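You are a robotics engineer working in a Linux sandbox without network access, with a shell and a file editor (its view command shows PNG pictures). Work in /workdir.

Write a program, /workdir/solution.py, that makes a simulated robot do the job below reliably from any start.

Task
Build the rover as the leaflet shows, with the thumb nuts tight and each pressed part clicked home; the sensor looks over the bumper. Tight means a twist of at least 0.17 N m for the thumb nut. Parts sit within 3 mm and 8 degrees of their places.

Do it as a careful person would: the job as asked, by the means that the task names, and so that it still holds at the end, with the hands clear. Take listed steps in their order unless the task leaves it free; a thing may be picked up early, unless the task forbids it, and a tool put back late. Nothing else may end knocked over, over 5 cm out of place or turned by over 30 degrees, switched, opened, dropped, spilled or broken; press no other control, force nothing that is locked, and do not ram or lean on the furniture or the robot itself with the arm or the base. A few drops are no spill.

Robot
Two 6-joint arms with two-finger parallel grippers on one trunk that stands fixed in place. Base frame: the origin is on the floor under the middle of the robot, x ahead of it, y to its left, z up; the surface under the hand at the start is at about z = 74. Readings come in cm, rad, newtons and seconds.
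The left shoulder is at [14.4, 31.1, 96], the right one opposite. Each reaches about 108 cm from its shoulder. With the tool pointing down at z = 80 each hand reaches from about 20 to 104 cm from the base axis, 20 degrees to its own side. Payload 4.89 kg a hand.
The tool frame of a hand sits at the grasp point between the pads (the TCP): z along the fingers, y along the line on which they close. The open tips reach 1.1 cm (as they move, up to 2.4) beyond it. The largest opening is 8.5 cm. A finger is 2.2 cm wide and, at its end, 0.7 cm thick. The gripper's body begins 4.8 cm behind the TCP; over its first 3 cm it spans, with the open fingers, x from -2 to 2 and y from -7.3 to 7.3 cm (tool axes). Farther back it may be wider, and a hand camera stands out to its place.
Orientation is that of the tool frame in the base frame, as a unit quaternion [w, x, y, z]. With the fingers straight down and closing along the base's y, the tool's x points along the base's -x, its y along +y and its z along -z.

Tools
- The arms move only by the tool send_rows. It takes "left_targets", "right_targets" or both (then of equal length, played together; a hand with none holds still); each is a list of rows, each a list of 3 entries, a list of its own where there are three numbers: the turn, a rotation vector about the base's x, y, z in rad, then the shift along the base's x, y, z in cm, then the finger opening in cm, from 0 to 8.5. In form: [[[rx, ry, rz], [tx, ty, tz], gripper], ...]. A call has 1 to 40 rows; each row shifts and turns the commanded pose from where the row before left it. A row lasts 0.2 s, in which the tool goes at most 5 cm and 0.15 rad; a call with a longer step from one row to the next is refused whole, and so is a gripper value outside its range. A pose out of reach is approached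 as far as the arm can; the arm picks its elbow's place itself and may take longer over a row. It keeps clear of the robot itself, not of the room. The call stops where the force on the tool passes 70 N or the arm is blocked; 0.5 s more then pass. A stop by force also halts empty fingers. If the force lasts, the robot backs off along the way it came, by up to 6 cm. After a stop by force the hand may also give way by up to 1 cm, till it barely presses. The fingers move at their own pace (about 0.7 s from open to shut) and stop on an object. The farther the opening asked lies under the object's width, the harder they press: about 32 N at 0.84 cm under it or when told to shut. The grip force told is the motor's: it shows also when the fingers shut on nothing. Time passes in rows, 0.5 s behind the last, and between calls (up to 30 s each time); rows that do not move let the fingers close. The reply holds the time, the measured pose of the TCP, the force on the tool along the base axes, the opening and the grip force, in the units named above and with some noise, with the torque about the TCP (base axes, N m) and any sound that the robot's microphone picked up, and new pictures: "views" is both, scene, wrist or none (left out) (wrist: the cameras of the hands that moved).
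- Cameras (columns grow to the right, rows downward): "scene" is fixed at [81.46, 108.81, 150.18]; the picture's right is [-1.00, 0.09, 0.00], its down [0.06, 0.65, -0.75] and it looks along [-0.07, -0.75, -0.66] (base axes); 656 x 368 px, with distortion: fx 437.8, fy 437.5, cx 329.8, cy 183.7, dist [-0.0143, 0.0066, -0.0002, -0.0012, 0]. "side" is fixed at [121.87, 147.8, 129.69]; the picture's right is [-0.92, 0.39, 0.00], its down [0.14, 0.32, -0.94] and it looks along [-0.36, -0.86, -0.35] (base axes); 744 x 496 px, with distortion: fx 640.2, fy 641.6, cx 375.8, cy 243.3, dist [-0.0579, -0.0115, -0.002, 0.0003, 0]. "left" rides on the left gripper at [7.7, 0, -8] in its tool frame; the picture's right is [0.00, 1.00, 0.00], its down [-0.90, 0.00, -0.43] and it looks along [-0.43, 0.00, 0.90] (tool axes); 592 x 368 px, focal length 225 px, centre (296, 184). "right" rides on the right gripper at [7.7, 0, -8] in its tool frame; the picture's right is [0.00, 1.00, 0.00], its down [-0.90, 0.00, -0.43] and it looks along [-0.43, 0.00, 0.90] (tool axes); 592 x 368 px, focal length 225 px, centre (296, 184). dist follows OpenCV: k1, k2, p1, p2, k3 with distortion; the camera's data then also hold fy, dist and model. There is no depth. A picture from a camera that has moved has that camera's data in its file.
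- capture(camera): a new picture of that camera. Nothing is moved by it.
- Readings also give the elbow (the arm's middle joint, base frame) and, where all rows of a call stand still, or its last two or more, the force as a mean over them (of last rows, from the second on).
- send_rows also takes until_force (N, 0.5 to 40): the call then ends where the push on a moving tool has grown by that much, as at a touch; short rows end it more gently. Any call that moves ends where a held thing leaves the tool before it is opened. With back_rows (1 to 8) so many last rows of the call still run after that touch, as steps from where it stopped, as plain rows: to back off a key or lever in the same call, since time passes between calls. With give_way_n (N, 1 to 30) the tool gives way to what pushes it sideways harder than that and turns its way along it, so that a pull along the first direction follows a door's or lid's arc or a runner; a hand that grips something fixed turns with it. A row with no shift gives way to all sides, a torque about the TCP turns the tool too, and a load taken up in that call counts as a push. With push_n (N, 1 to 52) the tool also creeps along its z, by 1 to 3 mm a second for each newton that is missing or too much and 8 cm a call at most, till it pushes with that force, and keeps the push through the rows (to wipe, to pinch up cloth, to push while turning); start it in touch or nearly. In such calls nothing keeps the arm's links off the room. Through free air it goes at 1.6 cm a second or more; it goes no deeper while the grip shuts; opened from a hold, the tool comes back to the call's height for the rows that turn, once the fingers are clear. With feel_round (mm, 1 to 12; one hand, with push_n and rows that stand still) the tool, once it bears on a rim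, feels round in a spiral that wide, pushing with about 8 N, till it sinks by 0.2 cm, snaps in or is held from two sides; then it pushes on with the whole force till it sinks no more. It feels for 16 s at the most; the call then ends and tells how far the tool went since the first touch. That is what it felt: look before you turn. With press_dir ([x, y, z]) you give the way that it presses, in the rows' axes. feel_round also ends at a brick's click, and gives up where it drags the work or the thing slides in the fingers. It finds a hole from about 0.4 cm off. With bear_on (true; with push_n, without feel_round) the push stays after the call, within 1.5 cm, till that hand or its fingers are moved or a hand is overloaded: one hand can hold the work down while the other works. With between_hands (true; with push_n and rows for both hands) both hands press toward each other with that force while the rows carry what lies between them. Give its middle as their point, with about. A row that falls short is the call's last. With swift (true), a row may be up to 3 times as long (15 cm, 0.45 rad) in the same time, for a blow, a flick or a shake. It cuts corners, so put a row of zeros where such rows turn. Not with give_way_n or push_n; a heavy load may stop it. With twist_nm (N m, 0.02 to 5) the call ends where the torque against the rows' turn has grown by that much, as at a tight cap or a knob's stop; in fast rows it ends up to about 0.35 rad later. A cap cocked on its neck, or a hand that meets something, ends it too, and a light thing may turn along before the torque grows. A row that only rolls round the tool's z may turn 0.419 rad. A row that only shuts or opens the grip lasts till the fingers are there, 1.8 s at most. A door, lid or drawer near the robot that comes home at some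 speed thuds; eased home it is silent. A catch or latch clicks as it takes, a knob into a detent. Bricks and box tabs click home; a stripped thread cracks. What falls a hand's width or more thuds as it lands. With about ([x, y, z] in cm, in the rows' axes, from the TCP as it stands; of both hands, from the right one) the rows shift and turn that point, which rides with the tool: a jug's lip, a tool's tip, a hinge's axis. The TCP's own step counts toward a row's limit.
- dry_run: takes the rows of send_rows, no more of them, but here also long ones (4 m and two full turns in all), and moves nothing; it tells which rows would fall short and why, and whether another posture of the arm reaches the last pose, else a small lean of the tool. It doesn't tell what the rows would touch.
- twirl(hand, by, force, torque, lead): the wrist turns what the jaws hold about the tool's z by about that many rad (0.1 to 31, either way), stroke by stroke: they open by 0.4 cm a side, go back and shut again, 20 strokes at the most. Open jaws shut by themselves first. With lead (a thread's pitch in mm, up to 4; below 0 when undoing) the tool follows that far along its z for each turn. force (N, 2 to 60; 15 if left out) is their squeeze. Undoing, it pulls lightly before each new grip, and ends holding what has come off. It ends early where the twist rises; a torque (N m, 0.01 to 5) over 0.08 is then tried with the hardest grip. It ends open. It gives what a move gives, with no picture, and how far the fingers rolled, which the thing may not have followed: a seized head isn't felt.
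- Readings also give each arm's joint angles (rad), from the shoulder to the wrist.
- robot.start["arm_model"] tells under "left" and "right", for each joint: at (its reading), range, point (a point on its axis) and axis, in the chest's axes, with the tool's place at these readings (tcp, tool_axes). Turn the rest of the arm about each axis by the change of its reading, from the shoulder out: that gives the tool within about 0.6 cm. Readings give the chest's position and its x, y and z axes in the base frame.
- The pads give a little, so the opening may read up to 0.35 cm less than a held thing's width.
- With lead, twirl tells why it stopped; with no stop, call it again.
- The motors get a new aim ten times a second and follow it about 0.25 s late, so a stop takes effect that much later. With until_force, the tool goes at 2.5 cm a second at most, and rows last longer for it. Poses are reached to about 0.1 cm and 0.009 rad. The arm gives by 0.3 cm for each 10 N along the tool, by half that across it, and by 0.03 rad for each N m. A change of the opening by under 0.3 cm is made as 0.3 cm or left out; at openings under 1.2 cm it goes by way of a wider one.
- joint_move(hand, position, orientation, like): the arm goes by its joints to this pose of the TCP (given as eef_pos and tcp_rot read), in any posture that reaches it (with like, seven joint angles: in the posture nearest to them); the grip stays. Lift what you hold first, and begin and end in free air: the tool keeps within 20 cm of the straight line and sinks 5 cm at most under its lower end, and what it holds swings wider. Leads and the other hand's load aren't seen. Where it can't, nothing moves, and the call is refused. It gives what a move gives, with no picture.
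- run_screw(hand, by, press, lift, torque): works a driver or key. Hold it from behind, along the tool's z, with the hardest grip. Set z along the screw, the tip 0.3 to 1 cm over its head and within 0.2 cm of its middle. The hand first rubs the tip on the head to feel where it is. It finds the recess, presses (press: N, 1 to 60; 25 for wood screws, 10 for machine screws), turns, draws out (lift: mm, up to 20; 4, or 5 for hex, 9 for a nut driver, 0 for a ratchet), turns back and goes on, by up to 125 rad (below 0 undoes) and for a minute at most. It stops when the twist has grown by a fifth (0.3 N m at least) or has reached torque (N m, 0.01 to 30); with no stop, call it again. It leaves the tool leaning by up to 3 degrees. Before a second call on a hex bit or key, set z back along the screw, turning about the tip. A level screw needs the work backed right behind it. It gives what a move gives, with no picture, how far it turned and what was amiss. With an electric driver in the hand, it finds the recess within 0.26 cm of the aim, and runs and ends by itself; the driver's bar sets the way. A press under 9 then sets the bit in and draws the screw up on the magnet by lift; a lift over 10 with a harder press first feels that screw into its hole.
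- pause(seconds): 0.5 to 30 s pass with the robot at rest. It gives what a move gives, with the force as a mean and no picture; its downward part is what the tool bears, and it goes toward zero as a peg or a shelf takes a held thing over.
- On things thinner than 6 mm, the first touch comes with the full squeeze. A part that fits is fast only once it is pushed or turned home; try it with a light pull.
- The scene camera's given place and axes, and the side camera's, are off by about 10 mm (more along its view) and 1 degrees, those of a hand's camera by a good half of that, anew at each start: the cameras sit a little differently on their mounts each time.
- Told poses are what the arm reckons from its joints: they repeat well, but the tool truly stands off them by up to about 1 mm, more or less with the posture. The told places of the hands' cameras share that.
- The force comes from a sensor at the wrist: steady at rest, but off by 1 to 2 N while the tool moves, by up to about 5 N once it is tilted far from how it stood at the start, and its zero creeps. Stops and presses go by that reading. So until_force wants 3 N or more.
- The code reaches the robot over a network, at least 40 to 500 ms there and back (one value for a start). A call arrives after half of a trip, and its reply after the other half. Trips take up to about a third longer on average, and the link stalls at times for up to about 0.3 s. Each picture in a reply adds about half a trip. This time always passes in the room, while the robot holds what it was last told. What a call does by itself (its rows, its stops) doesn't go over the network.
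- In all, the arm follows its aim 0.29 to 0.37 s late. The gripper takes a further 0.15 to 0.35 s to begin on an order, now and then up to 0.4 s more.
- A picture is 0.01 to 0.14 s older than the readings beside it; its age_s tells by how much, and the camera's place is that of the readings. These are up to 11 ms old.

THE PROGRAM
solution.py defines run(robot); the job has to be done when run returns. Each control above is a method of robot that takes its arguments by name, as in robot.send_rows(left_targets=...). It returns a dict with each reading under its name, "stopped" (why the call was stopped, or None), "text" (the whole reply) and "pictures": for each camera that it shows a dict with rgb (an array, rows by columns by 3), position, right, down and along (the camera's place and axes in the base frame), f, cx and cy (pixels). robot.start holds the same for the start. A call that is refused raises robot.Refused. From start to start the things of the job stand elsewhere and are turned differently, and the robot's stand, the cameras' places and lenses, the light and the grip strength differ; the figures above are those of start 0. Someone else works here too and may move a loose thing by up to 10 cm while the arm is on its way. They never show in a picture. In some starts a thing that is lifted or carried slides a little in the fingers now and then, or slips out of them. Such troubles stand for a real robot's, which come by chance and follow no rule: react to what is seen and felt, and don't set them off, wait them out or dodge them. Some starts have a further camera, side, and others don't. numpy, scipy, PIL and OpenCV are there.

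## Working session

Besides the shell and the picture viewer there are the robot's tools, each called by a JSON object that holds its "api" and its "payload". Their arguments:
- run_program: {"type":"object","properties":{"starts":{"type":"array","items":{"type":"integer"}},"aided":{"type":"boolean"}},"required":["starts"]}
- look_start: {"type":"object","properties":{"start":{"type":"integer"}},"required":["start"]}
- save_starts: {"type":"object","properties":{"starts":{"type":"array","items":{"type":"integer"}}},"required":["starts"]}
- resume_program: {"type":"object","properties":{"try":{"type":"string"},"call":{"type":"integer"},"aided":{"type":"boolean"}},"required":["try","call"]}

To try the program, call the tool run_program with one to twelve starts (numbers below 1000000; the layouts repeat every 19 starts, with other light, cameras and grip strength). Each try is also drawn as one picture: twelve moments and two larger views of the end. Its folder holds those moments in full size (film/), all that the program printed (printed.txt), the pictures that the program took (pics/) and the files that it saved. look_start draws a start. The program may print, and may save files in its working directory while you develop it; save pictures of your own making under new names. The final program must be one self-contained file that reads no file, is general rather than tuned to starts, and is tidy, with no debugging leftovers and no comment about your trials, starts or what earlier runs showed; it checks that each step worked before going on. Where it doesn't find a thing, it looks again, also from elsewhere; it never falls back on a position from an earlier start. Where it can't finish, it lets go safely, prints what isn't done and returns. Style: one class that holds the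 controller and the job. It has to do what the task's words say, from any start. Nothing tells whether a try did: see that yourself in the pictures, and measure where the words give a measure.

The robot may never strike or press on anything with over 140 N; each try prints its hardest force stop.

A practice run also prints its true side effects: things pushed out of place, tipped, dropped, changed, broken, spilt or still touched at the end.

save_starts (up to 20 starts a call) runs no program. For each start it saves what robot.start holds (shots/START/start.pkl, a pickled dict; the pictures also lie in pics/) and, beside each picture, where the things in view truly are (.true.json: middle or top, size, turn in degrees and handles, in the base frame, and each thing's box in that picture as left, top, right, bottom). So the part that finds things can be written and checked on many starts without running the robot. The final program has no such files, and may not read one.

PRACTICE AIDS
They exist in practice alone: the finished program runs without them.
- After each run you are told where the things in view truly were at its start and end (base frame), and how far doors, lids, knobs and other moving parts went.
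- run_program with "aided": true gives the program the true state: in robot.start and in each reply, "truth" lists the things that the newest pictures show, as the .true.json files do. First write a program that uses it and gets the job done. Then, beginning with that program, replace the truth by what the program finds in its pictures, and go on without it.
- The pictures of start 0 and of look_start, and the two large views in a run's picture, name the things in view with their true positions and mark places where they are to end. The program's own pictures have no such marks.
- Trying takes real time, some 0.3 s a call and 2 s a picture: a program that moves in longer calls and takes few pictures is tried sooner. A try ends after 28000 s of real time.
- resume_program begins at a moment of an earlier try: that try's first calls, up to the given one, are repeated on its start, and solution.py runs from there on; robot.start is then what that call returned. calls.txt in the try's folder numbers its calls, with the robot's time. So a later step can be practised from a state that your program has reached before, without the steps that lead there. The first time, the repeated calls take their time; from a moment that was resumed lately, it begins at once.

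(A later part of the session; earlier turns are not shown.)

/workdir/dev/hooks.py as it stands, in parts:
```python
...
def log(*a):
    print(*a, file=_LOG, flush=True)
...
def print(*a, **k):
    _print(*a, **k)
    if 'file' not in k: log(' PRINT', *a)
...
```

```bash
cd /workdir && cat src/c_vision.py
```

```text
# ------------------------------------------------------------------------------------ pictures

LENS = frame((7.7, 0, -8))
LENS[:3, :3] = np.array([[0, 1, 0], [-0.9018, 0, -0.4322], [-0.4322, 0, 0.9018]]).T
TABLE_RGB = np.array([115, 152, 195])
# Ranges of hue (degrees), saturation and brightness for the colours; overexposed pixels have a brightness of their own.
ANY_HUE, GLARE = (0, 360), (1.15, 9)
COLOUR_RANGES = (
    (BLUE, (198, 228), (0.27, 0.8), (0.27, 9)), (BLUE, (150, 228), (0.08, 0.8), GLARE),
    (BLACK, ANY_HUE, (-1, 9), (-1, 0.35)),
    (GREY, ANY_HUE, (-1, 0.23), (0.33, 1.15)), (GREY, ANY_HUE, (-1, 0.1), GLARE), (GREY, (0, 80), (-1, 0.28), GLARE),
    (YELLOW, (40, 70), (0.4, 9), (0.3, 9)), (YELLOW, (42, 75), (0.15, 9), GLARE),
    (ORANGE, (6, 38), (0.38, 9), (0.25, 9)), (ORANGE, (12, 46), (0.16, 9), GLARE),
    (ORANGE, (350, 390), (0.3, 9), (0.13, 0.55)),
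    (WOOD, (25, 52), (0.18, 0.78), (0.22, 9)), (WOOD, (28, 85), (0.07, 0.45), GLARE),
    (BRASS, (35, 110), (0.2, 9), (0.18, 9)), (BRASS, ANY_HUE, (-1, 0.25), (0.93, 9)),
    (RED, (342, 368), (0.28, 9), (0.18, 9)), (GREEN, (120, 169), (0.27, 9), (0.17, 9)),
    (TEAL, (169, 198), (0.45, 9), (0.17, 9)), (PURPLE, (243, 285), (0.24, 9), (0.22, 9)))


def tints_of(rgb, glare):
    """For each pixel and colour, how well they agree, from 0 to 255."""
    def band(offset, limits, softness):
        return np.uint8(255 * np.clip(0.5 + (np.ptp(limits) / 2 - abs(offset)) / softness, 0, 1))

    level = np.arange(256) / 255
    hue, saturation, value = cv2.split(cv2.cvtColor(np.uint8(np.minimum(rgb / 1.3, 255)), cv2.COLOR_RGB2HSV_FULL))
    value = np.where(glare, np.uint8(255), np.minimum(value, 200))
    tints = np.zeros((BRASS + 1,) + hue.shape, np.uint8)
    for colour, hues, saturations, values in COLOUR_RANGES:
        tints[colour] = np.maximum(tints[colour], np.minimum.reduce([
            cv2.LUT(hue, band(wrap(360 * level - np.mean(hues), 360) * (hues != ANY_HUE), hues, 8)),
            cv2.LUT(saturation, band(level - np.mean(saturations), saturations, 0.12)),
            cv2.LUT(value, band(1.3 * level - np.mean(values), values, 0.14))]))
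    tints[BLUE] = np.maximum(tints[BLUE], glare * tints[GREY] // 2)
    return tints


def balanced(rgb, glare):
    """The picture scaled so that the table top has its usual colour, and so that glaring white stays white."""
    hue, saturation, value = cv2.split(cv2.cvtColor(rgb, cv2.COLOR_RGB2HSV))
    table = (hue > 92) & (hue < 118) & (saturation > 50) & (value > 70)
    gain = np.ones(3)
    if (table & ~glare).sum() > 500:
        gain = TABLE_RGB / np.median(rgb[table & ~glare], axis=0)
        gain *= TABLE_RGB[0] / np.median(gain[0] * rgb[table, 0])
    return np.float32(np.where(rgb.min(2, keepdims=True) > 248, 255 * gain.max(), rgb * gain))


def make_view(picture, mount, gap):
    """A hand camera's picture; mount corrects its told frame."""
    told = frame(picture['position'])
    axes = np.array([picture['right'], picture['down'], picture['along']], float).T
    told[:3, :3] = Rotation.from_matrix(axes).as_matrix()
    glare = picture['rgb'].max(2) > 248
    rgb = balanced(np.ascontiguousarray(picture['rgb']), glare)
    tool = told @ inverse(LENS)
    return Record(told=told, tool=tool, pose=told @ mount, focal=float(picture['f']), size=np.array(rgb.shape[1::-1]),
                  centre=np.array([picture['cx'], picture['cy']]) - 0.5, rgb=rgb, tints=tints_of(rgb, glare),
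                  opponent=rgb @ np.array([[.3, .5, -.17], [.59, -.42, -.33], [.11, -.08, .5]], np.float32),
                  fingers=Record(kind='fingers', shape=finger_shape(round(gap, 1)), pose=tool))


def project(view, points):
    seen = apply(inverse(view.pose), points)
    return seen[..., :2] / np.maximum(seen[..., 2:], 0.1) * view.focal + view.centre


def rays_of(view, pixels):
    rays = np.c_[(pixels - view.centre) / view.focal, np.ones(len(pixels))]
    return (rays / np.linalg.norm(rays, axis=1, keepdims=True)) @ view.pose[:3, :3].T


def at_height(view, pixels, z):
    rays, eye = rays_of(view, pixels), view.pose[:3, 3]
    return eye + rays * (z - eye[2]) / np.minimum(rays[:, 2:], -1e-3)


def within(view, pixels, margin):
    return ((pixels > margin) & (pixels < view.size - 1 - margin)).all(-1)


def trace(view, pixels, things):
    """What the rays of the pixels meet first: its distance, index, solid, colour and normal."""
    rays, eye, n = rays_of(view, pixels), view.pose[:3, 3], len(pixels)
    met = Record(depth=np.full(n, np.inf), index=np.full(n, -1), solid=np.full(n, -1),
                 colour=np.full(n, BLUE), normal=np.zeros((n, 3)))
    for k, thing in enumerate(things):
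        shape, axes = thing.shape, thing.pose[:3, :3]
        toward = apply(thing.pose, shape.middle) - eye
        near = np.flatnonzero(toward @ toward - (rays @ toward) ** 2 < shape.radius ** 2)
        if len(near):
            depth, solid, plane = cast(shape, (eye - thing.pose[:3, 3]) @ axes, rays[near] @ axes)
            hit = depth < met.depth[near]
            near, solid = near[hit], solid[hit]
            met.depth[near], met.index[near], met.solid[near] = depth[hit], k, solid
            met.colour[near], met.normal[near] = shape.colours[solid], shape.planes[plane[hit], :3] @ axes.T
    return met


def tint(view, colours, pixels):
    """How well (0 to 1) the pixels agree with the colours."""
    u, v = np.moveaxis(np.clip(np.rint(pixels), 0, view.size - 1).astype(int), -1, 0)
    return view.tints[colours, v, u] / 255


# ------------------------------------------------------------------------------------ fitting by edges

def expected_edges(view, thing, others):
    """Points on the edges of the thing that the view should show, with their normals."""
    shape = thing.shape
    eye = apply(inverse(thing.pose), view.pose[:3, 3])
    facing = (shape.planes[:, :3] @ eye > shape.planes[:, 3])[shape.faces]
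    rim = facing[:, 0] != facing[:, 1]
    edge = np.flatnonzero(rim | (facing.all(1) & shape.sharp))
    ends = project(view, apply(thing.pose, shape.ends[edge]))
    length = np.linalg.norm(ends[:, 1] - ends[:, 0], axis=1) + 1e-6
    run = np.cumsum(np.minimum(length, 700))
    marks = np.arange(0, run[-1], 2.5)
    k = np.searchsorted(run, marks)
    edge, share = edge[k], (run[k] - marks) / np.minimum(length[k], 700)
    points = apply(thing.pose, shape.ends[edge, 1] + share[:, None] * (shape.ends[edge, 0] - shape.ends[edge, 1]))
    pixels = project(view, points)
    normal = (ends[k, 1] - ends[k, 0])[:, ::-1] * [1, -1] / length[k, None]
    middle = project(view, apply(thing.pose, shape.middles[shape.owner[edge]]))
    normal *= np.where(((pixels - middle) * normal).sum(1) < 0, -1, 1)[:, None]
    things = [thing, view.fingers] + [other for other in others if other is not thing]
    inner, outer = (trace(view, pixels + 0.6 * s * normal, things) for s in SIDES)
    inner_own, outer_own = ((met.index == 0) & (met.solid == shape.owner[edge]) for met in (inner, outer))
    behind = outer.depth > np.linalg.norm(points - view.pose[:3, 3], axis=1) - 0.15
    alike = inner.colour == outer.colour
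    keep = (within(view, pixels, 4) & inner_own & np.where(rim[edge], behind, outer_own)
            & ~(alike & ((inner.normal * outer.normal).sum(1) > 0.6)))
    return Record(view=view, points=points[keep], pixels=pixels[keep], normal=normal[keep],
                  inner=inner.colour[keep], outer=outer.colour[keep], trust=np.where(alike[keep], 0.35, 1.0))


def search_edges(edges, reach):
    """Rate each half pixel along the normals as the place of the edge."""
    steps = np.arange(-reach - 2, reach + 2.1, 0.5)
    normal = edges.normal[:, None]
    line = edges.pixels[:, None] + steps[:, None] * normal
    profile = sum(cv2.remap(edges.view.opponent, (line + k * normal[..., ::-1] * [1, -1]).astype(np.float32), None,
                            cv2.INTER_LINEAR, borderMode=cv2.BORDER_REPLICATE) for k in (-1, 0, 1)) / 6
    step = np.linalg.norm(profile[:, 3:-1] + profile[:, 4:] - profile[:, 1:-3] - profile[:, :-4], axis=2)
    before, here, after = step[:, :-2], step[:, 1:-1], step[:, 2:]
    peak = (here > before) & (here >= after)
    strongest = cv2.dilate(here, np.ones((1, 11), np.uint8))
    line = line[:, 3:-3]
    colours = ((0.25 + 0.75 * tint(edges.view, edges.inner[:, None], line - 2 * normal))
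               * (0.5 + 0.5 * tint(edges.view, edges.outer[:, None], line + 2 * normal)))
    edges.place = steps[3:-3] + peak * 0.25 * (after - before) / np.maximum(2 * here - before - after, 1e-3)
    edges.score = peak * colours * here ** 2 / (here ** 2 + 12 ** 2) * (here / (strongest + 1e-3)) ** 0.7


def edge_gradient(edges, origin):
    """Shift of the points along their normals for a step of the frame origin and of the camera."""
    view = edges.view
    seen = apply(inverse(view.pose), edges.points)
    slant = (edges.normal * seen[:, :2]).sum(1) / seen[:, 2]
    by_camera = np.c_[edges.normal, -slant] * view.focal / seen[:, 2:]
    by_thing = by_camera @ view.pose[:3, :3].T @ origin[:3, :3]
    return np.c_[by_thing, np.cross(apply(inverse(origin), edges.points), by_thing),
                 -by_camera, -np.cross(seen, by_camera)]


def gather_edges(thing, views, others, origin, blur):
    """The edge candidates of a thing in all views, or None where it doesn't show."""
    found = [expected_edges(view, thing, others) for view in views if in_sight(view, thing)]
    found = [edges for edges in found if len(edges.points)]
    if not found:
        return None
    for edges in found:
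        search_edges(edges, max(2, round(2.5 * blur)))
        edges.gradient = edge_gradient(edges, origin)
    return Record(**{name: np.concatenate([getattr(edges, name) for edges in found])
                     for name in ('place', 'score', 'trust', 'gradient')})


def fit(things, views, others, freedom, blurs=(3, 1.5, 0.8), axes=None, calibrate=False):
    """Move the things till their edges lie on those in the views, and note each one's support.

    freedom tells how far they may be off along and about the axes (the base's if left out),
    blurs how far in pixels in each round. With calibrate the camera's mount is fitted too.
    """
    origins = [frame(apply(thing.pose, thing.shape.middle)) if axes is None else axes for thing in things]
    stiffness = (np.r_[np.tile(freedom, len(things)), calibrate * np.repeat([0.7, 0.02], 3)] + 1e-6) ** -2
    total = np.zeros(len(stiffness))
    for blur in blurs:
        gathered = [gather_edges(thing, views, others, origin, blur) for thing, origin in zip(things, origins)]
        step = np.zeros(len(stiffness))
        for _ in range(5):
            matrix, pull = np.diag(stiffness), -stiffness * (total + step)
            for k, (thing, edges) in enumerate(zip(things, gathered)):
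                thing.support = thing.evidence = 0.0
                if edges is not None:
                    own = np.r_[6 * k:6 * k + 6, -6:0]
                    gaps = edges.place - (edges.gradient @ step[own])[:, None]
                    weights = edges.score * np.exp(-0.5 * (gaps / blur) ** 2)
                    best = np.arange(len(gaps)), weights.argmax(1)
                    weighted = edges.gradient.T * (weights[best] * edges.trust)
                    matrix[np.ix_(own, own)] += weighted @ edges.gradient
                    pull[own] += weighted @ gaps[best]
                    thing.support = np.average(weights[best], weights=edges.trust)
                    thing.evidence = max((weights[best] - SEEN) @ edges.trust, 0)
            step += np.linalg.solve(matrix, pull)
        total += step
        steps = [frame(*twist) for twist in step.reshape(-1, 2, 3)]
        for k, thing in enumerate(things):
            thing.pose = origins[k] @ steps[k] @ inverse(origins[k]) @ thing.pose
            origins[k] = origins[k] @ steps[k]
        for view in views if calibrate else ():
            view.pose = view.pose @ steps[-1]


# ------------------------------------------------------------------------------------ finding by colours

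# For each kind: its most telling colour, and that colour's height and area.
SIGNS = {
    'chassis': (BLACK, 2.0, 45), 'deck': (PURPLE, 2.0, 170), 'full rack': (WOOD, 0.6, 60), 'bumper': (RED, 1.5, 30),
    'battery': (GREEN, 1.5, 18), 'controller': (GREY, 1.5, 22), 'sensor': (TEAL, 1.8, 10), 'motor': (YELLOW, 1.5, 7),
    'beacon': (ORANGE, 2.3, 5), 'clip': (ORANGE, 2.5, 10), 'antenna': (BLACK, 3.5, 4), 'nut': (BRASS, 0.9, 5),
    'spacer': (GREY, 2.0, 5), 'wheel': (BLACK, 2.8, 16)}
ON_TABLE = np.array([1, 1, 0, 0, 0, 0.3])
ANYHOW = np.array([1, 1, 1, 0.3, 0.3, 0.3])
# The likeness by which a thing is found beyond doubt, is taken if nothing better turns up, and is worth a closer look.
LIKELY, POSSIBLE, FAINT = 0.52, 0.3, 0.2
# The least support by which a thing is still seen.
SEEN = 0.2


def pixel_box(view, thing, margin=0):
    pixels = project(view, apply(thing.pose, thing.shape.corners))
    return (np.clip(pixels.min(0) - margin, 0, view.size - 1).astype(int),
            np.clip(pixels.max(0) + margin, 0, view.size - 1).astype(int))


def in_sight(view, thing):
    low, high = pixel_box(view, thing)
    return (high > low).all() and apply(inverse(view.pose) @ thing.pose, thing.shape.middle)[2] > 2


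def covered(view, things):
    """Mask of the pixels that these things take up, with a small margin."""
    mask = np.zeros(view.size[::-1], np.uint8)
    for thing in things:
        for rings in thing.shape.rings:
            points = apply(thing.pose, rings.reshape(-1, 3))
            ahead = apply(inverse(view.pose), points)[:, 2] > 0.5
            if ahead.sum() > 2:
                cv2.fillConvexPoly(mask, cv2.convexHull(np.int32(project(view, points[ahead]))), 1)
    return cv2.dilate(mask, np.ones((5, 5), np.uint8)) > 0


def template(view, thing):
    """Points on the thing as the view should show it, with colour and weight, and points around it."""
    corners = project(view, apply(thing.pose, thing.shape.corners))
    step = max(1.0, np.sqrt(np.prod(np.ptp(corners, axis=0))) / 26)
    low, high = corners.min(0) - 3 * step, corners.max(0) + 3 * step
    grid = np.stack(np.meshgrid(*[np.arange(a, b, max(step, (b - a) / 80)) for a, b in zip(low, high)]), -1)
    pixels = grid.reshape(-1, 2)
    met = trace(view, pixels, [thing])
    inside = met.index == 0
    mask = np.uint8(inside.reshape(grid.shape[:2]))
    around = (cv2.dilate(mask, np.ones((5, 5), np.uint8)) > cv2.dilate(mask, cv2.getStructuringElement(
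        cv2.MORPH_CROSS, (3, 3)))).ravel()
    depth = np.where(inside, met.depth, np.median(met.depth[inside]) if inside.any() else 1)
    points = view.pose[:3, 3] + rays_of(view, pixels) * depth[:, None]
    colours = met.colour[inside]
    weights = np.bincount(colours)[colours] ** -0.5
    return Record(points=points[inside], colours=colours, weights=weights / max(weights.sum(), 1e-6),
                  around=points[around])


def showing(view, hidden, pixels):
    u, v = np.moveaxis(np.clip(pixels, 0, view.size - 1).astype(int), -1, 0)
    return within(view, pixels, 0) & ~hidden[v, u]


def likeness(view, hidden, pattern, shifts):
    """How much each shift of a template looks like it (at best 1), and the share of it that shows."""
    inside, around = (project(view, points + shifts[:, None]) for points in (pattern.points, pattern.around))
    weights, free = showing(view, hidden, inside) * pattern.weights, showing(view, hidden, around)
    agreement = (tint(view, pattern.colours, inside) * weights).sum(1) + 0.45 * (1 - weights.sum(1))
    clutter = np.where(free, 1 - tint(view, BLUE, around), 0.3).sum(1) / max(len(pattern.around), 1)
    return agreement - 0.6 * clutter, weights.sum(1)


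def on_table(view, hidden, place, radius):
    """Whether enough table top shows around the place."""
    ring = [[*place[:2], TABLE_HEIGHT] + radius * along(a) for a in np.arange(16) * TURN / 16]
    pixels = project(view, ring)
    shown = showing(view, hidden, pixels)
    return tint(view, BLUE, pixels[shown]).sum() > 0.4 * max(shown.sum(), 4)


def square(reach, steps):
    return np.array(list(product(*[np.linspace(-reach, reach, steps)] * 2, [0])))


def colour_patches(view, hidden, colour, height, area):
    """Where, at a height, lie the patches of a colour that could cover about this area (cm2)."""
    mask = np.uint8((cv2.blur(view.tints[colour], (3, 3)) > 140) & ~hidden)
    _, _, stats, middles = cv2.connectedComponentsWithStats(mask)
    places = at_height(view, middles[1:], TABLE_HEIGHT + height)
    away = np.linalg.norm(places - view.pose[:3, 3], axis=1)
    share = stats[1:, cv2.CC_STAT_AREA] * (away / view.focal) ** 2 / area
    return places[(away < 65) & (share > 0.15) & (share < 12)]


def likeliest(things, count=None):
    return sorted(things, key=lambda thing: -thing.likeness)[:count]


def best_match(views, masks, guesses, shifts):
    """Give each guess the shift by which it looks most like the views; gives the likeliest of them."""
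    for thing in guesses:
        scores = np.mean([likeness(view, hidden, template(view, thing), shifts)[0]
                          for view, hidden in zip(views, masks)], axis=0)
        thing.pose, thing.likeness = shifted(thing.pose, shifts[scores.argmax()]), scores.max()
    return likeliest(guesses)[0]


def spun(thing, angles):
    """Copies of the thing, turned by these angles about the upright line through its centre."""
    return [placed(thing, upright(*centre_of(thing), a) @ frame(-centre_of(thing)) @ thing.pose) for a in angles]


def rate(thing, views, masks):
    """The thing's likeness over all views, the nearer ones counting more."""
    shifts = square(0.25, 3)
    total = weights = 0.0
    for view, hidden in zip(views, masks):
        if in_sight(view, thing):
            scores, shown = likeness(view, hidden, template(view, thing), shifts)
            weight = (shown[4] * 30 / distance(view.pose, thing.pose)) ** 2
            total, weights = total + weight * scores.max(), weights + weight
    return total / (weights + 0.03)


def match_near(view, hidden, kind, place, known):
    """The best fits of a thing that stands near the place: one for each way round."""
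    shape, period = SHAPES[kind], YAW_PERIODS[kind]
    foot = TABLE_HEIGHT + {'deck': DECK_RISER, 'wheel': shape.corners[-1, 2]}.get(kind, 0)
    guess = make_thing(kind, frame([*(place - shape.middle)[:2], foot]))
    guesses = spun(guess, np.arange(0, max(period, 0.1), TURN / 20))
    rough = best_match([view], [hidden], guesses, square(0.55 * shape.radius, 7))
    for half_turn in np.arange(0, max(period, 0.1), np.pi) if rough.likeness > 0.25 else ():
        guesses = spun(rough, half_turn + (np.linspace(-0.16, 0.16, 5) if period else np.zeros(1)))
        thing = make_thing(kind, best_match([view], [hidden], guesses, square(0.15 * shape.radius, 7)).pose)
        fit([thing], [view], known, ON_TABLE)
        yield thing


def find(kind, views, known):
    """Upright things of a kind that the views show beside the known ones, the likeliest first."""
    radius, found = SHAPES[kind].radius, []
    masks = [covered(view, known + [view.fingers]) for view in views]
    for view, hidden in zip(views, masks):
        for place in colour_patches(view, hidden, *SIGNS[kind]):
            settled = any(np.linalg.norm(place - centre_of(f)) < 0.7 * radius and f.likeness > 0.65 for f in found)
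            if settled or not on_table(view, hidden, place, radius + 1):
                continue
            for thing in match_near(view, hidden, kind, place, known):
                fit([thing], views, known, ON_TABLE)
                thing.likeness = 0.6 * rate(thing, views, masks) + 0.5 * thing.support
                found.append(thing)
    kept = []
    for thing in likeliest(found):
        if all(np.linalg.norm(centre_of(other) - centre_of(thing)) > max(0.8 * radius, 1.5) for other in kept):
            kept.append(thing)
    return kept


def find_leaflet(views, known, near):
    """The leaflet, facing the robot: paper above a straight foot with table before and beside it."""
    widths, heights = np.linspace(-19.5, 19.5, 9), (2, 5, 8)
    face = [(x, 0.55 * z, z) for x, z in product(widths, heights)]
    table = [(x, -1.5, 0) for x in widths] + [(22.5 * s, 0.55 * z, z) for s, z in product(SIDES, heights)]
    colours = np.repeat([GREY, BLUE], [len(face), len(table)])
    weights = np.repeat([1, 2], [len(face), len(table)])
    masks = [covered(view, known + [view.fingers]) for view in views]
    pose = upright(*near[:2], TABLE_HEIGHT, heading(near) - TURN / 4)
    for shifts, angles in ((square(40, 41), np.linspace(-1.5, 1.5, 25)), (square(3, 9), np.linspace(-0.15, 0.15, 9))):
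        scores = np.zeros((len(angles), len(shifts)))
        for (k, angle), (view, hidden) in product(enumerate(angles), zip(views, masks)):
            pixels = project(view, apply(pose @ frame(turn=angle * Z), face + table) + shifts[:, None])
            scores[k] += ((tint(view, colours, pixels) - 0.6) * showing(view, hidden, pixels)) @ weights
        k, n = np.unravel_index(scores.argmax(), scores.shape)
        pose = shifted(pose @ frame(turn=angles[k] * Z), shifts[n])
    leaflet = make_thing('leaflet', pose)
    fit([leaflet], views, known, 2 * ON_TABLE, (8, 4, 2))
    return leaflet


# ------------------------------------------------------------------------------------ finding strays

def rendered(view, things, step):
    """What the fingers (index 0) and the things put into each block of step x step pixels."""
    grid = np.stack(np.meshgrid(*[np.arange(0, size, step) + (step - 1) / 2 for size in view.size]), -1)
    met = trace(view, grid.reshape(-1, 2), [view.fingers] + things)
    return Record(pixels=grid, **{name: getattr(met, name).reshape(grid.shape[:2])
                                  for name in ('depth', 'index', 'colour')})


def vanished(view, things):
    """The parts in whose places the view shows bare table instead of their telling colour."""
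    met = rendered(view, things, 3)
    bare = tint(view, BLUE, met.pixels)
    for k, thing in enumerate(things):
        if thing.kind in SIGNS and within(view, project(view, centre_of(thing)), 10):
            own = np.uint8((met.index == k + 1) & (met.colour == SIGNS[thing.kind][0]))
            core = cv2.erode(own, np.ones((3, 3), np.uint8)) > 0
            if core.sum() > 6 and bare[core].mean() > 0.55:
                yield thing


def against(view, known):
    """The view with the known things counted as table top and their distances noted, blind at fingers and leaflet."""
    met = rendered(view, known, 2)
    blind = np.isin(met.index, [0] + [k + 1 for k, thing in enumerate(known) if thing.kind == 'leaflet'])
    depth, colours, blind = (cv2.resize(np.float32(layer), view.size, interpolation=cv2.INTER_NEAREST)
                             for layer in (np.minimum(met.depth, 999), met.colour, blind))
    depth[cv2.dilate(blind, np.ones((9, 9), np.uint8)) > 0] = 0
    tints = view.tints.copy()
    for colour in range(len(tints)):
        expected = cv2.dilate(np.uint8(colours == colour), np.ones((7, 7), np.uint8))
        tints[BLUE] = np.maximum(tints[BLUE], view.tints[colour] * expected)
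    tints[:, depth == 0] = 0
    return Record(**{**vars(view), 'tints': tints, 'depth': depth})


def background(view, radius):
    """Mask of what is neither table top nor a patch on it narrower than a disc of this radius in pixels."""
    bare = np.pad(cv2.blur(view.tints[BLUE], (5, 5)) > 128, radius)
    wide = cv2.distanceTransform(np.uint8(~bare), cv2.DIST_L2, 3) > radius
    return cv2.distanceTransform(np.uint8(~wide), cv2.DIST_L2, 3)[radius:-radius, radius:-radius] < radius + 2


def stray_places(kind, views, near):
    """The likeliest points at which the views agree on a patch of this kind's colour that nothing explains."""
    colour, _, area = SIGNS[kind]
    points = (square(18, 61)[:, None] + np.outer(np.arange(0.7, 9, 0.5), Z)).reshape(-1, 3) + [*near[:2], TABLE_HEIGHT]
    votes = []
    for view in views:
        scale = view.focal / np.linalg.norm(view.pose[:3, 3] - near)
        stray = np.minimum(view.tints[colour], 255 - view.tints[BLUE])
        stray[background(view, int((SHAPES[kind].radius + 1) * scale))] = 0
        stray = cv2.GaussianBlur(np.float32(stray), (0, 0), 0.35 * np.sqrt(area) * scale)
        pixels = project(view, points)
        u, v = np.clip(np.rint(pixels), 0, view.size - 1).astype(int).T
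        votes.append(stray[v, u] * within(view, pixels, 0))
    votes = np.sort(votes, axis=0)
    score = (votes.sum(0) - 0.6 * votes[-1]) * (votes[-2] > 20)
    for _ in range(3):
        if score.any():
            place = points[score.argmax()]
            score[np.linalg.norm((points - place) * [1, 1, 0.4], axis=1) < SHAPES[kind].radius + 1] = 0
            yield place


def lying_at(kind, place, views, masks):
    """For each way up that the part may lie, its two likeliest headings, with its telling colour at the place."""
    shape = SHAPES[kind]
    heart = np.average(shape.middles, axis=0, weights=(shape.colours == SIGNS[kind][0]) * shape.radii ** 2)
    spins = np.arange(4 if YAW_PERIODS[kind] else 1) * TURN / 4
    for tilt, spin in [(0, 0), (np.pi, 0), *product(np.radians([45, 90, 135]), spins)]:
        lying = frame(turn=tilt * X) @ frame(turn=spin * Z) @ frame(-heart)
        guesses = [make_thing(kind, upright(*place, yaw) @ lying) for yaw in np.arange(20) * TURN / 20]
        shifts = square(min(0.5 * shape.radius, 1.6), 5)
        best_match(views, masks, guesses, np.vstack([shifts, shifts - above_table(guesses[0]) * Z]))
        yield from likeliest(guesses, 2)


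def settle(thing, views, known):
    """Fit a thing that may lie anyhow, and make it level or grounded where it nearly is."""
    fit([thing], views, known, ANYHOW, (6, 3, 1.5, 0.8))
    thing.pose = righted(thing.kind, thing.pose, Z)
    if np.linalg.norm(thing.pose[:2, 2]) * thing.shape.radius < 0.5:
        thing.pose = levelled(thing)
    if above_table(thing) < 0.3:
        thing.pose = grounded(thing)
    fit([thing], views, known, ON_TABLE, (1.5, 0.8))


def find_stray(kind, views, known, near):
    """The likeliest pose near a point of a part that may have toppled or lie on something; or None."""
    def masks_at(point):
        return [view.depth < np.linalg.norm(view.pose[:3, 3] - point) - 0.3 * SHAPES[kind].radius for view in plain]

    def assess(guesses):
        for thing in guesses:
            settle(thing, views, known)
            looks = rate(thing, plain, masks_at(centre_of(thing)))
            floats = above_table(thing) > 0.3 and room_around(thing, cloud, 1) > 0.6
            thing.likeness = 0.6 * looks + 0.5 * thing.support - 0.2 * floats
        return guesses

    plain = [against(view, known) for view in views]
    cloud = cloud_of([thing for thing in known if thing.kind != 'leaflet'])
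    found = assess(find(kind, views, known)[:2])
    for place in stray_places(kind, plain, near):
        found = likeliest(found + assess(likeliest(lying_at(kind, place, plain, masks_at(place)), 12)))
        if found[0].likeness > LIKELY:
            break
    # Of poses that look much alike, the one that explains the most edges is the better.
    most = max([1.0] + [thing.evidence for thing in found])
    return max((thing for thing in found if thing.likeness > FAINT), default=None,
               key=lambda thing: thing.likeness + 0.3 * thing.evidence / most)
```

```bash
cd /workdir && python3 - <<'E'
import glob,re,collections,numpy as np
S=collections.defaultdict(list)
for f in glob.glob('runs/03[03]_start*/log.txt')+glob.glob('runs/02[6-9]_start*/log.txt'):
    for m in re.finditer(r'SITS (\w+) (True|False) sup([\d.]+) d \[(.*?)\] r\[(.*?)\] fast (\w+)',open(f).read()):
        S[m[1],m[6]].append((float(m[3]),m[2],f.split('/')[1]))
for k,v in sorted(S.items()):
    s=np.array([x[0] for x in v]); print(k,len(v),np.percentile(s,[0,5,25,50,100]).round(2),[ (x[0],x[2]) for x in v if x[1]=='False'])
E
sed -n 590,642p runs/033_start219/log.txt | cut -c1-170
```

```text
('antenna', 'False') 1 [0.03 0.03 0.03 0.03 0.03] [(0.03, '028_start16')]
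('antenna', 'True') 33 [0.34 0.39 0.46 0.52 0.68] []
('battery', 'False') 39 [0.07 0.11 0.59 0.65 0.74] [(0.11, '028_start50'), (0.07, '028_start16'), (0.1, '028_start40')]
('beacon', 'True') 33 [0.5  0.55 0.62 0.65 0.72] []
('bumper', 'False') 8 [0.02 0.02 0.06 0.08 0.1 ] [(0.1, '028_start150'), (0.09, '028_start150'), (0.07, '028_start150'), (0.08, '028_start40'), (0.1, '028_start40'), (0.08, '028_start40'), (0.02, '028_start157'), (0.03, '028_start157')]
('bumper', 'True') 33 [0.57 0.64 0.7  0.75 0.9 ] []
('clip', 'False') 9 [0.05 0.05 0.07 0.07 0.08] [(0.08, '027_start48'), (0.08, '027_start48'), (0.07, '027_start48'), (0.07, '027_start48'), (0.08, '028_start16'), (0.07, '028_start52'), (0.08, '028_start143'), (0.06, '028_start157'), (0.05, '027_start132')]
('clip', 'True') 72 [0.53 0.57 0.65 0.68 0.84] []
('controller', 'True') 33 [0.66 0.68 0.76 0.83 0.93] []
('deck', 'False') 43 [0.04 0.12 0.63 0.64 0.75] [(0.64, '028_start49'), (0.64, '028_start49'), (0.64, '028_start49'), (0.64, '028_start49'), (0.64, '028_start49'), (0.64, '028_start49'), (0.07, '028_start150'), (0.07, '028_start150'), (0.04, '028_start157')]
('motor', 'False') 83 [0.04 0.09 0.58 0.64 0.75] [(0.05, '027_start48'), (0.06, '027_start48'), (0.06, '027_start46'), (0.04, '027_start132'), (0.05, '028_start46')]
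('nut', 'False') 101 [0.05 0.24 0.39 0.48 0.7 ] [(0.05, '033_start220'), (0.17, '033_start219')]
('nut', 'True') 100 [0.14 0.25 0.41 0.49 0.61] [(0.14, '033_start219')]
('sensor', 'False') 1 [0.04 0.04 0.04 0.04 0.04] [(0.04, '028_start51')]
('sensor', 'True') 32 [0.32 0.36 0.45 0.5  0.58] []
('spacer', 'False') 108 [0.05 0.42 0.52 0.58 0.73] [(0.17, '028_start51'), (0.05, '028_start46')]
('wheel', 'False') 79 [0.03 0.16 0.56 0.65 0.76] [(0.21, '028_start49'), (0.17, '028_start16'), (0.09, '028_start52'), (0.04, '028_start157'), (0.03, '028_start157'), (0.03, '028_start157')]
('wheel', 'True') 70 [0.27 0.38 0.51 0.54 0.66] []
 track True sup0.58 d [ 0.04 -0.02 -0.  ] r[-0.   0.  -0.4] 
  #407 t992.8 send_ l n4 [1.53 0.93 3.64]  -> [85.96, 26.38, 90.55] F[-0.2  0.1 -0.4] M[-0.01 -0.01 -0.01] g3.2/0.2  
  #408 look
 track True sup0.58 d [-0.01 -0.    0.  ] r[-0. -0.  0.] 
  #409 t996.6 send_ l n12 [-0.54 -2.56 -0.  ]  -> [85.45, 23.85, 90.6] F[ 0.2  0.4 -0.1] M[-0.06  0.06  0.01] g3.2/0.0  
  #410 look
 track True sup0.65 d [ 0.02  0.01 -0.  ] r[ 0.  0. -0.] 
 SITS nut False sup0.17 d [0.03 0.12 0.06] r[0.  0.1 0. ] fast False
 PRINT Setback: the nut does not sit in its place.
  #411 t998.8 send_ l n1 [0. 0. 0.]  -> [85.45, 23.85, 90.6] F[ 0.4  0.4 -0.5] M[-0.06  0.09  0.01] g3.8/0.0  
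  #412 t1001.6 send_ l n5 [ 0.02 -0.    5.  ] {'until_force': 15} -> [85.46, 23.86, 95.67] F[ 0.2  0.4 -0.3] M[-0.06  0.05 -0.01] g3.8/0.0  
  #413 t1003.4 send_ l n1 [0. 0. 0.]  -> [85.46, 23.86, 95.62] F[ 0.4  0.2 -0.2] M[-0.03  0.07 -0.01] g8.51/0.1  
  #414 t1005.6 send_ l n7 [-4.93  8.4  -2.77]  -> [80.55, 32.3, 92.78] F[ 0.9  0.  -0.1] M[0.01 0.13 0.  ] g8.51/0.1  
  #415 look
 track True sup0.61 d [ 0.04 -0.01 -0.  ] r[-0.   0.   0.1] 
  #416 look
 track True sup0.60 d [-0.    0.01  0.  ] r[-0.  0. -0.] 
 SITS nut True sup0.29 d [-0.07  0.17  0.15] r[-0.   0.1 -0. ] fast False
  #417 t1010.0 send_ l n11 [ 3.91 -6.95 -8.26]  -> [84.47, 25.27, 84.48] F[ 0.   0.2 -0.4] M[-0.03  0.02  0.01] g3.8/0.0  
  #418 t1011.8 send_ l n5 [-0.03  0.04 -1.84]  -> [84.46, 25.36, 82.71] F[ 0.2  0.3 -0.2] M[-0.04  0.05  0.02] g3.8/0.0  
  #419 t1079.8 twirl l n0  {'hand': 'left', 'by': 31, 'lead': 0.8, 'torque': 0.07} -> [84.41, 25.5, 82.59] F[0.4 0.  0.2] M[0.   0.07 0.  ] g3.76/0.1 {'fingers rolled': 1
  #420 t1086.2 send_ l n28 [0. 0. 0.]  -> [84.38, 25.48, 82.56] F[0. 0. 0.] M[ 0.    0.02 -0.01] g3.76/0.1  
  #421 t1162.5 twirl l n0  {'hand': 'left', 'by': 31, 'lead': 0.8, 'torque': 0.07} -> [84.39, 25.32, 82.41] F[0.1 0.3 0. ] M[-0.04  0.03 -0.01] g3.76/0.1 {'fingers rolled
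  #422 t1164.1 send_ l n1 [0. 0. 0.]  -> [84.39, 25.32, 82.41] F[0.  0.1 0. ] M[-0.01  0.04  0.  ] g2.44/28.5  
  #423 t1165.5 send_ l n3 [0 0 0] {'push_n': 5} -> [84.39, 25.32, 82.41] F[-1.4  0.8  5.8] M[-0.1   0.06  0.02] g2.44/28.4  
  #424 t1166.5 send_ l n1 [0. 0. 0.]  -> [84.38, 25.33, 82.41] F[-1.5  0.   5.5] M[0.08 0.08 0.12] g2.44/29.0  
  #425 t1167.5 send_ l n1 [0. 0. 0.]  -> [84.39, 25.33, 82.41] F[-0.9  0.6  5.1] M[0.02 0.14 0.14] g2.44/29.7  
  #426 t1168.4 send_ l n1 [0. 0. 0.]  -> [84.39, 25.34, 82.41] F[-0.9  0.2  5.5] M[-0.09  0.12  0.22] g2.44/28.3  
  #427 t1169.6 send_ l n2 [0 0 0] {'push_n': 1} -> [84.39, 25.34, 82.41] F[0.2 0.8 2.7] M[0.02 0.09 0.06] g2.44/28.9  
  #428 t1171.0 send_ l n1 [0. 0. 0.]  -> [84.34, 25.33, 82.35] F[ 0.4 -0.1  0.1] M[0.02 0.06 0.  ] g3.83/0.0  
 TIGHTEN True [0.   0.13 0.15 0.23] grip0.0
  #429 t1172.4 send_ l n3 [-0.03  0.02  4.44]  -> [84.35, 25.35, 86.75] F[ 0.2  0.  -0.6] M[ 0.01  0.04 -0.02] g3.83/0.1  
  #430 look
 track True sup0.56 d [ 0.01  0.04 -0.  ] r[ 0.   0.  -0.4] 
  #431 t1175.0 send_ l n6 [1.56 0.89 3.77]  -> [85.9, 26.28, 90.51] F[ 0.4  0.2 -0.6] M[-0.03  0.08 -0.02] g3.83/0.0  
  #432 look
 track True sup0.59 d [-0.01 -0.01  0.  ] r[ 0. -0. -0.] 
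  #433 t1178.7 send_ l n12 [-0.55 -2.55  0.  ]  -> [85.28, 23.75, 90.58] F[ 0.5  0.2 -0.6] M[-0.04  0.09  0.  ] g3.83/0.0  
  #434 look
 track True sup0.67 d [ 0. -0.  0.] r[0. 0. 0.] 
 SITS nut False sup0.14 d [ 0.04 -0.   -0.03] r[0. 0. 0.] fast True
 PRINT Setback: the nut is fast, but not seen in its place.
  #435 t1180.8 send_ l n1 [0. 0. 0.]  -> [85.29, 23.77, 90.58] F[ 0.5  0.2 -0.3] M[-0.02  0.1   0.  ] g4.46/0.0  
  #436 t1183.6 send_ l n6 [0.02 0.   5.  ] {'until_force': 15} -> [85.32, 23.72, 95.56] F[ 0.3  0.3 -0.1] M[-0.04  0.06 -0.02] g4.46/0.1  
  #437 t1185.2 send_ l n1 [0. 0. 0.]  -> [85.32, 23.72, 95.56] F[ 0.1  0.  -0.4] M[ 0.    0.02 -0.02] g8.51/0.1  
  #438 t1187.5 send_ l n7 [-4.81  8.5  -2.66]  -> [80.46, 32.2, 92.92] F[ 0.4 -0.3  0.2] M[0.06 0.05 0.  ] g8.51/0.0  
  #439 look
 track True sup0.61 d [ 0.03  0.03 -0.  ] r[-0.  0.  0.] 
  #440 look
 track True sup0.61 d [-0.  0.  0.] r[-0.  0.  0.] 
 SITS nut True sup0.23 d [-0.   -0.04 -0.03] r[-0.1  0.  -0. ] fast True
== 15_sensor after call 440 cpu 92 wall 1969
 pick sensor at [55.59  2.62 74.  ] up1.00 w4.2 lean0 spare29.5 roll-0.1
```

```bash
cd /workdir && cat src/b_parts.py; cat dev/crop.py; cat dev/build.py
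```

```text
# ------------------------------------------------------------------------------------ the parts

BLUE, BLACK, GREY, YELLOW, ORANGE, RED, GREEN, PURPLE, TEAL, WOOD, BRASS = range(11)
SIDES = (-1, 1)
STUDS = ((-4.6, -4.6), (4.6, -4.6), (0.0, 8.2))
DECK_Y, DECK_RISER = 1.7, 1.6
RACK_SLOTS = ((-2.75, 0, 3.62), (2.75, 0, 3.62))


def chassis_solids():
    """The origin lies on the table under the axle; the front is toward -y."""
    yield block(GREY, 5.95, (-8.68, 9.37), (1.22, 1.5))
    yield block(BLACK, 5.7, 1.25, (1.5, 1.65))
    yield block(BLACK, 0.52, 1.63, (1.5, 2.85))
    for x, y in STUDS:
        yield peg(GREY, x, y, (1.5, 6.93), 0.23)
    for s in SIDES:
        yield peg(GREY, 3.0 * s, -7.5, (1.5, 2.68), 0.29)
        yield block(BLACK, (5.7 * s, 5.95 * s), 1.25, (1.5, 2.1))
        yield block(BLACK, 1.08, (1.27 * s, 1.63 * s), (1.5, 2.36))
        yield block(BLACK, (3.63 * s, 3.88 * s), (2.63, 6.79), (1.5, 2.28))
        for y in (2.63, 6.54):
            yield block(BLACK, (1.44 * s, 3.63 * s), (y, y + 0.25), (1.5, 2.28))
        for t in SIDES:
            yield block(BLACK, (3.43 * s, 5.65 * s), (1.27 * t, 1.64 * t), (1.5, 2.66))
            for x in (3.27, 5.49):
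                yield block(BLACK, (x * s, (x + 0.26) * s), (1.64 * t, 2.13 * t), (1.5, 2.18))


def rack_solids():
    yield block(WOOD, 5.5, 4.0, (0, 0.6))
    for (x, _, _), s in product(RACK_SLOTS, SIDES):
        yield block(WOOD, (x + s, x + 1.35 * s), 1.65, (0.6, 1.7))
        yield block(WOOD, (x - 1, x + 1), (1.85 * s, 2.2 * s), (0.6, 1.25))


def wheel_solids():
    """The axle runs along x, with the cap toward +x."""
    return [turned(colour, [(x0, r), (x1, r)], axis=0, sides=28) for colour, x0, x1, r in (
        (BLACK, -0.85, 0.85, 2.8), (GREY, -0.86, 0.86, 2.2), (ORANGE, 0.86, 0.88, 0.9), (BLACK, -0.87, -0.86, 0.26))]


SHAPES = {
    'chassis': make_shape(*chassis_solids()),
    'motor': make_shape(
        block(YELLOW, (-0.63, 1.52), 1.2, (0, 2.4)),
        *[turned(colour, [(x0, r), (x1, r)], 1.2 * Z, axis=0) for colour, x0, x1, r in (
            (BLACK, -3.4, -3.08, 1.18), (GREY, -3.08, -0.63, 1.2),
            (BRASS, 1.52, 2.17, 0.5), (GREY, 2.17, 3.35, 0.2))]),
    'clip': make_shape(
        block(ORANGE, 0.9, 2.09, (2.73, 3.1)),
        *[block(ORANGE, 0.9, (1.74 * s, 2.09 * s), (0, 2.73)) for s in SIDES]),
    'wheel': make_shape(*wheel_solids()),
    'rack': make_shape(*rack_solids()),
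    'full rack': make_shape(
        *rack_solids(), *[moved(frame(slot), solid) for slot in RACK_SLOTS for solid in wheel_solids()[:2]]),
    'riser': make_shape(
        block(WOOD, 4.0, 6.0, (0, 0.5)), *[block(WOOD, 4.0, (3.6 * s, 4.8 * s), (0.5, DECK_RISER)) for s in SIDES]),
    'bumper': make_shape(block(RED, 5.58, 1.1, (0, 2.2), 0.5), *[spot(BLACK, 3.0 * s, 0, 0, 0.35) for s in SIDES]),
    'battery': make_shape(
        block(GREEN, 3.45, 1.67, (0, 2.2), 0.4, 0.2),
        block(GREY, 2.15, 1.17, (2.2, 2.204)),
        *[block(GREEN, (x - 0.33, x + 0.33), 0.67, (2.204, 2.208)) for x in (-1.05, 0, 1.05)]),
    'spacer': make_shape(turned(GREY, [(0, 0.8), (3.6, 0.8)]), *[spot(BLACK, 0, 0, z, 0.29) for z in (0, 3.6)]),
    'deck': make_shape(
        block(PURPLE, 5.8, 7.8, (0, 0.4), 0.8),
        block(BLACK, 2.0, (-0.3, 0.9), (0.4, 1.47), bevel=0.1),
        block(BLACK, 1.1, (-6.8, -6.2), (0.4, 1.25), bevel=0.1),
        peg(GREY, -4.2, 5.7, (0.4, 1.3), 0.6), peg(BRASS, 4.2, 5.7, (0.4, 1.33), 0.28),
        *[spot(BLACK, x, y - DECK_Y, 0.4, 0.32) for x, y in STUDS]),
    'nut': make_shape(
        turned(BRASS, [(0.3, 1.22), (1.2, 1.22)]), turned(BRASS, [(0, 0.7), (0.3, 0.7)]),
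        *[spot(BLACK, 0, 0, z, 0.25) for z in (0, 1.2)]),
    'sensor': make_shape(
        block(TEAL, 2.1, 0.8, (0, 2.8), 0.3),
        *[turned(colour, [(y0, r), (y1, r)], (1.15 * s, 0, 1.82), axis=1, sides=16) for s in SIDES
          for colour, y0, y1, r in ((GREY, -1.3, -0.8, 0.75), (BLACK, -1.305, -1.3, 0.59))]),
    'controller': make_shape(
        block(GREY, 2.8, 2.38, (0, 2.08), 0.27), block(BLACK, 2.18, (-0.19, 1.97), (2.08, 2.084)),
        *[spot(colour, x, -1.31, 2.08, 0.37) for colour, x in ((GREEN, -1.4), (BLACK, 0), (RED, 1.4))]),
    'antenna': make_shape(
        turned(BRASS, [(0, 1.05), (1.04, 1.05)]),
        turned(BLACK, [(1.04, 0.72), (3.26, 0.72), (3.78, 0.43)], sides=16),
        turned(BLACK, [(3.78, 0.43), (7.47, 0.33), (7.6, 0.2)], sides=16)),
    'beacon': make_shape(
        turned(BLACK, [(0, 1.14), (1.0, 1.14)]),
        turned(ORANGE, [(1.0, 1.09), (2.33, 1.09), (3.07, 0.88), (3.3, 0.3)])),
    'leaflet': make_shape(moved(frame(0.55 * Z, -0.51 * X), block(GREY, 21.0, (0, 1.0), (0, 29.7)))),
}
# The turns about their upright and about their x axis after which things look the same again.
YAW_PERIODS = {'chassis': TURN, 'deck': TURN, 'full rack': np.pi, 'bumper': np.pi, 'battery': np.pi, 'clip': np.pi,
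               'controller': TURN, 'sensor': TURN, 'motor': TURN, 'wheel': TURN,
               'beacon': 0, 'antenna': 0, 'nut': 0, 'spacer': 0}
ROLL_PERIODS = {'wheel': 1e-6, 'motor': TURN / 4, 'spacer': np.pi}


def make_thing(kind, pose):
    return Record(kind=kind, shape=SHAPES[kind], pose=pose, lost=False,
                  trusted=kind in ('leaflet', 'riser', 'full rack'))


def placed(thing, pose):
    """A trial copy of the thing at another pose."""
    return Record(kind=thing.kind, shape=thing.shape, pose=pose)


def centre_of(thing):
    return apply(thing.pose, thing.shape.middle)


def above_table(thing):
    return (thing.shape.ends[:, 0] @ thing.pose[2, :3]).min() + thing.pose[2, 3] - TABLE_HEIGHT


def grounded(thing):
    return shifted(thing.pose, -above_table(thing) * Z)


def stands(thing):
    return thing.pose[2, 2] > 0.98


def levelled(thing):
    """The thing's pose, tilted about its centre till it is upright or upside down."""
    tilt = turn_between(thing.pose[:3, 2], np.copysign(Z, thing.pose[2, 2]))
    return frame(centre_of(thing), tilt) @ frame(-centre_of(thing)) @ thing.pose


def righted(kind, pose, up):
    """Of the poses in which a part looks the same, the one whose top points most nearly up."""
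    x, y, z = up @ pose[:3, :3]
    period, middle = ROLL_PERIODS.get(kind, TURN), SHAPES[kind].middle
    roll = np.arctan2(-y, z) - wrap(np.arctan2(-y, z), period)
    spin = np.arctan2(y, x) if YAW_PERIODS[kind] == 0 and abs(z) < 0.9 else 0.0
    return pose @ frame(middle, spin * Z) @ frame(turn=roll * X) @ frame(-middle)


def among(thing, things):
    return any(thing is other for other in things)


def joined(things):
    """The things as one body, in the frame of the first."""
    home = inverse(things[0].pose)
    solids = [moved(home @ thing.pose, solid)
              for thing in things for solid in zip(thing.shape.colours, thing.shape.rings)]
    return Record(kind=things[0].kind, shape=make_shape(*solids), pose=things[0].pose)


@lru_cache(maxsize=None)
def surface(kind):
    """Points all over the surface of a kind of thing."""
    shape = SHAPES[kind]
    spacing = max(0.35, shape.radius / 22)
    points = []
    for rings in shape.rings:
        rings = np.array([rings[0] * 0 + rings[0].mean(0), *rings, rings[-1] * 0 + rings[-1].mean(0)])
        for a, b, c, d in zip(*[r.reshape(-1, 3) for side in (rings[:-1], rings[1:])
                                for r in (side, np.roll(side, 1, axis=1))]):
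            u, v = (np.linspace(0, 1, 2 + int(np.linalg.norm(sides, axis=1).max() / spacing))
                    for sides in ([a - b, c - d], [a - c, b - d]))
            near, far = a + np.outer(u, b - a), c + np.outer(u, d - c)
            points.append((near + v[:, None, None] * (far - near)).reshape(-1, 3))
    points = np.vstack(points)
    return points[np.unique(np.rint(points / (0.6 * spacing)), axis=0, return_index=True)[1]]


def cloud_of(things):
    return np.vstack([np.zeros((0, 3))] + [apply(thing.pose, surface(thing.kind)) for thing in things])


def finger_tip(gap):
    """How far the finger tips reach beyond the TCP at this opening."""
    return np.sqrt(5.61 ** 2 - (gap / 2 - 0.6) ** 2) - 3.16


def finger_solids(gap):
    half, tip = gap / 2, finger_tip(gap)
    root = tip - 3.75
    for s in SIDES:
        yield block(BLACK, 1.1, (half * s, (half + 0.7) * s), (root, tip))
        yield block(BLACK, 0.75, ((half + 0.7) * s, (half + 1.25) * s), (root, tip - 0.8))
        yield BLACK, np.array([block(BLACK, x, (inner * s, outer * s), (z, z))[1][0] for x, inner, outer, z in (
            (1.75, half, half + 1.7, root), (1.75, half * 0.9, half + 3.2, root - 1.4))])
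        yield BLACK, np.array([block(BLACK, x, (inner * s, outer * s), (z, z))[1][0] for x, inner, outer, z in (
            (1.9, half * 0.9, half + 3.2, root - 1.4), (1.9, 0.5, 6 + 0.16 * gap, -8.5))])


@lru_cache(maxsize=None)
def finger_shape(gap):
    return make_shape(*finger_solids(gap), block(BLACK, 2.0, 4.0, (-9.5, -4.8)))


# crop.py run:call:x,y,z ... [r=cm] : raw crops about points
import sys,os; sys.path.insert(0,'/workdir/dev'); os.environ['PARTS']='a b c d'
from lib import *
from sh import snap
o=dict(a.split('=') for a in sys.argv[1:] if '=' in a); ims=[]
for a in [a for a in sys.argv[1:] if '=' not in a]:
    run,n,p=a.split(':'); p=np.array(eval(p),float); v,ts,held=snap(run,n)
    h=int(min(float(o.get('r',7))*v.focal/np.linalg.norm(v.pose[:3,3]-p),183)); c=np.clip(project(v,p),h,v.size-h).astype(int)
    im=overlay(v,[],[],(c[0]-h,c[1]-h,c[0]+h,c[1]+h),int(o.get('sc',300))); cv2.putText(im,f'{run[-5:]}:{n}',(4,14),0,.5,(0,255,255),1); ims.append(im)
tile(ims,int(o.get('cols',4)))
import sys,glob
# build.py [final | script.py] 
s=''.join(open(f).read() for f in sorted(glob.glob('/workdir/src/[a-z]_*.py')))
if sys.argv[1:]!=['final']:
    s+='\nVERBOSE=%s\n'%('-v' in sys.argv)+open('/workdir/dev/hooks.py').read()
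    for f in sys.argv[1:]:
        if f.endswith('.py'): s+='\n'+open(f).read()
open('/workdir/solution.py','w').write(s); compile(s,'s','exec')
```

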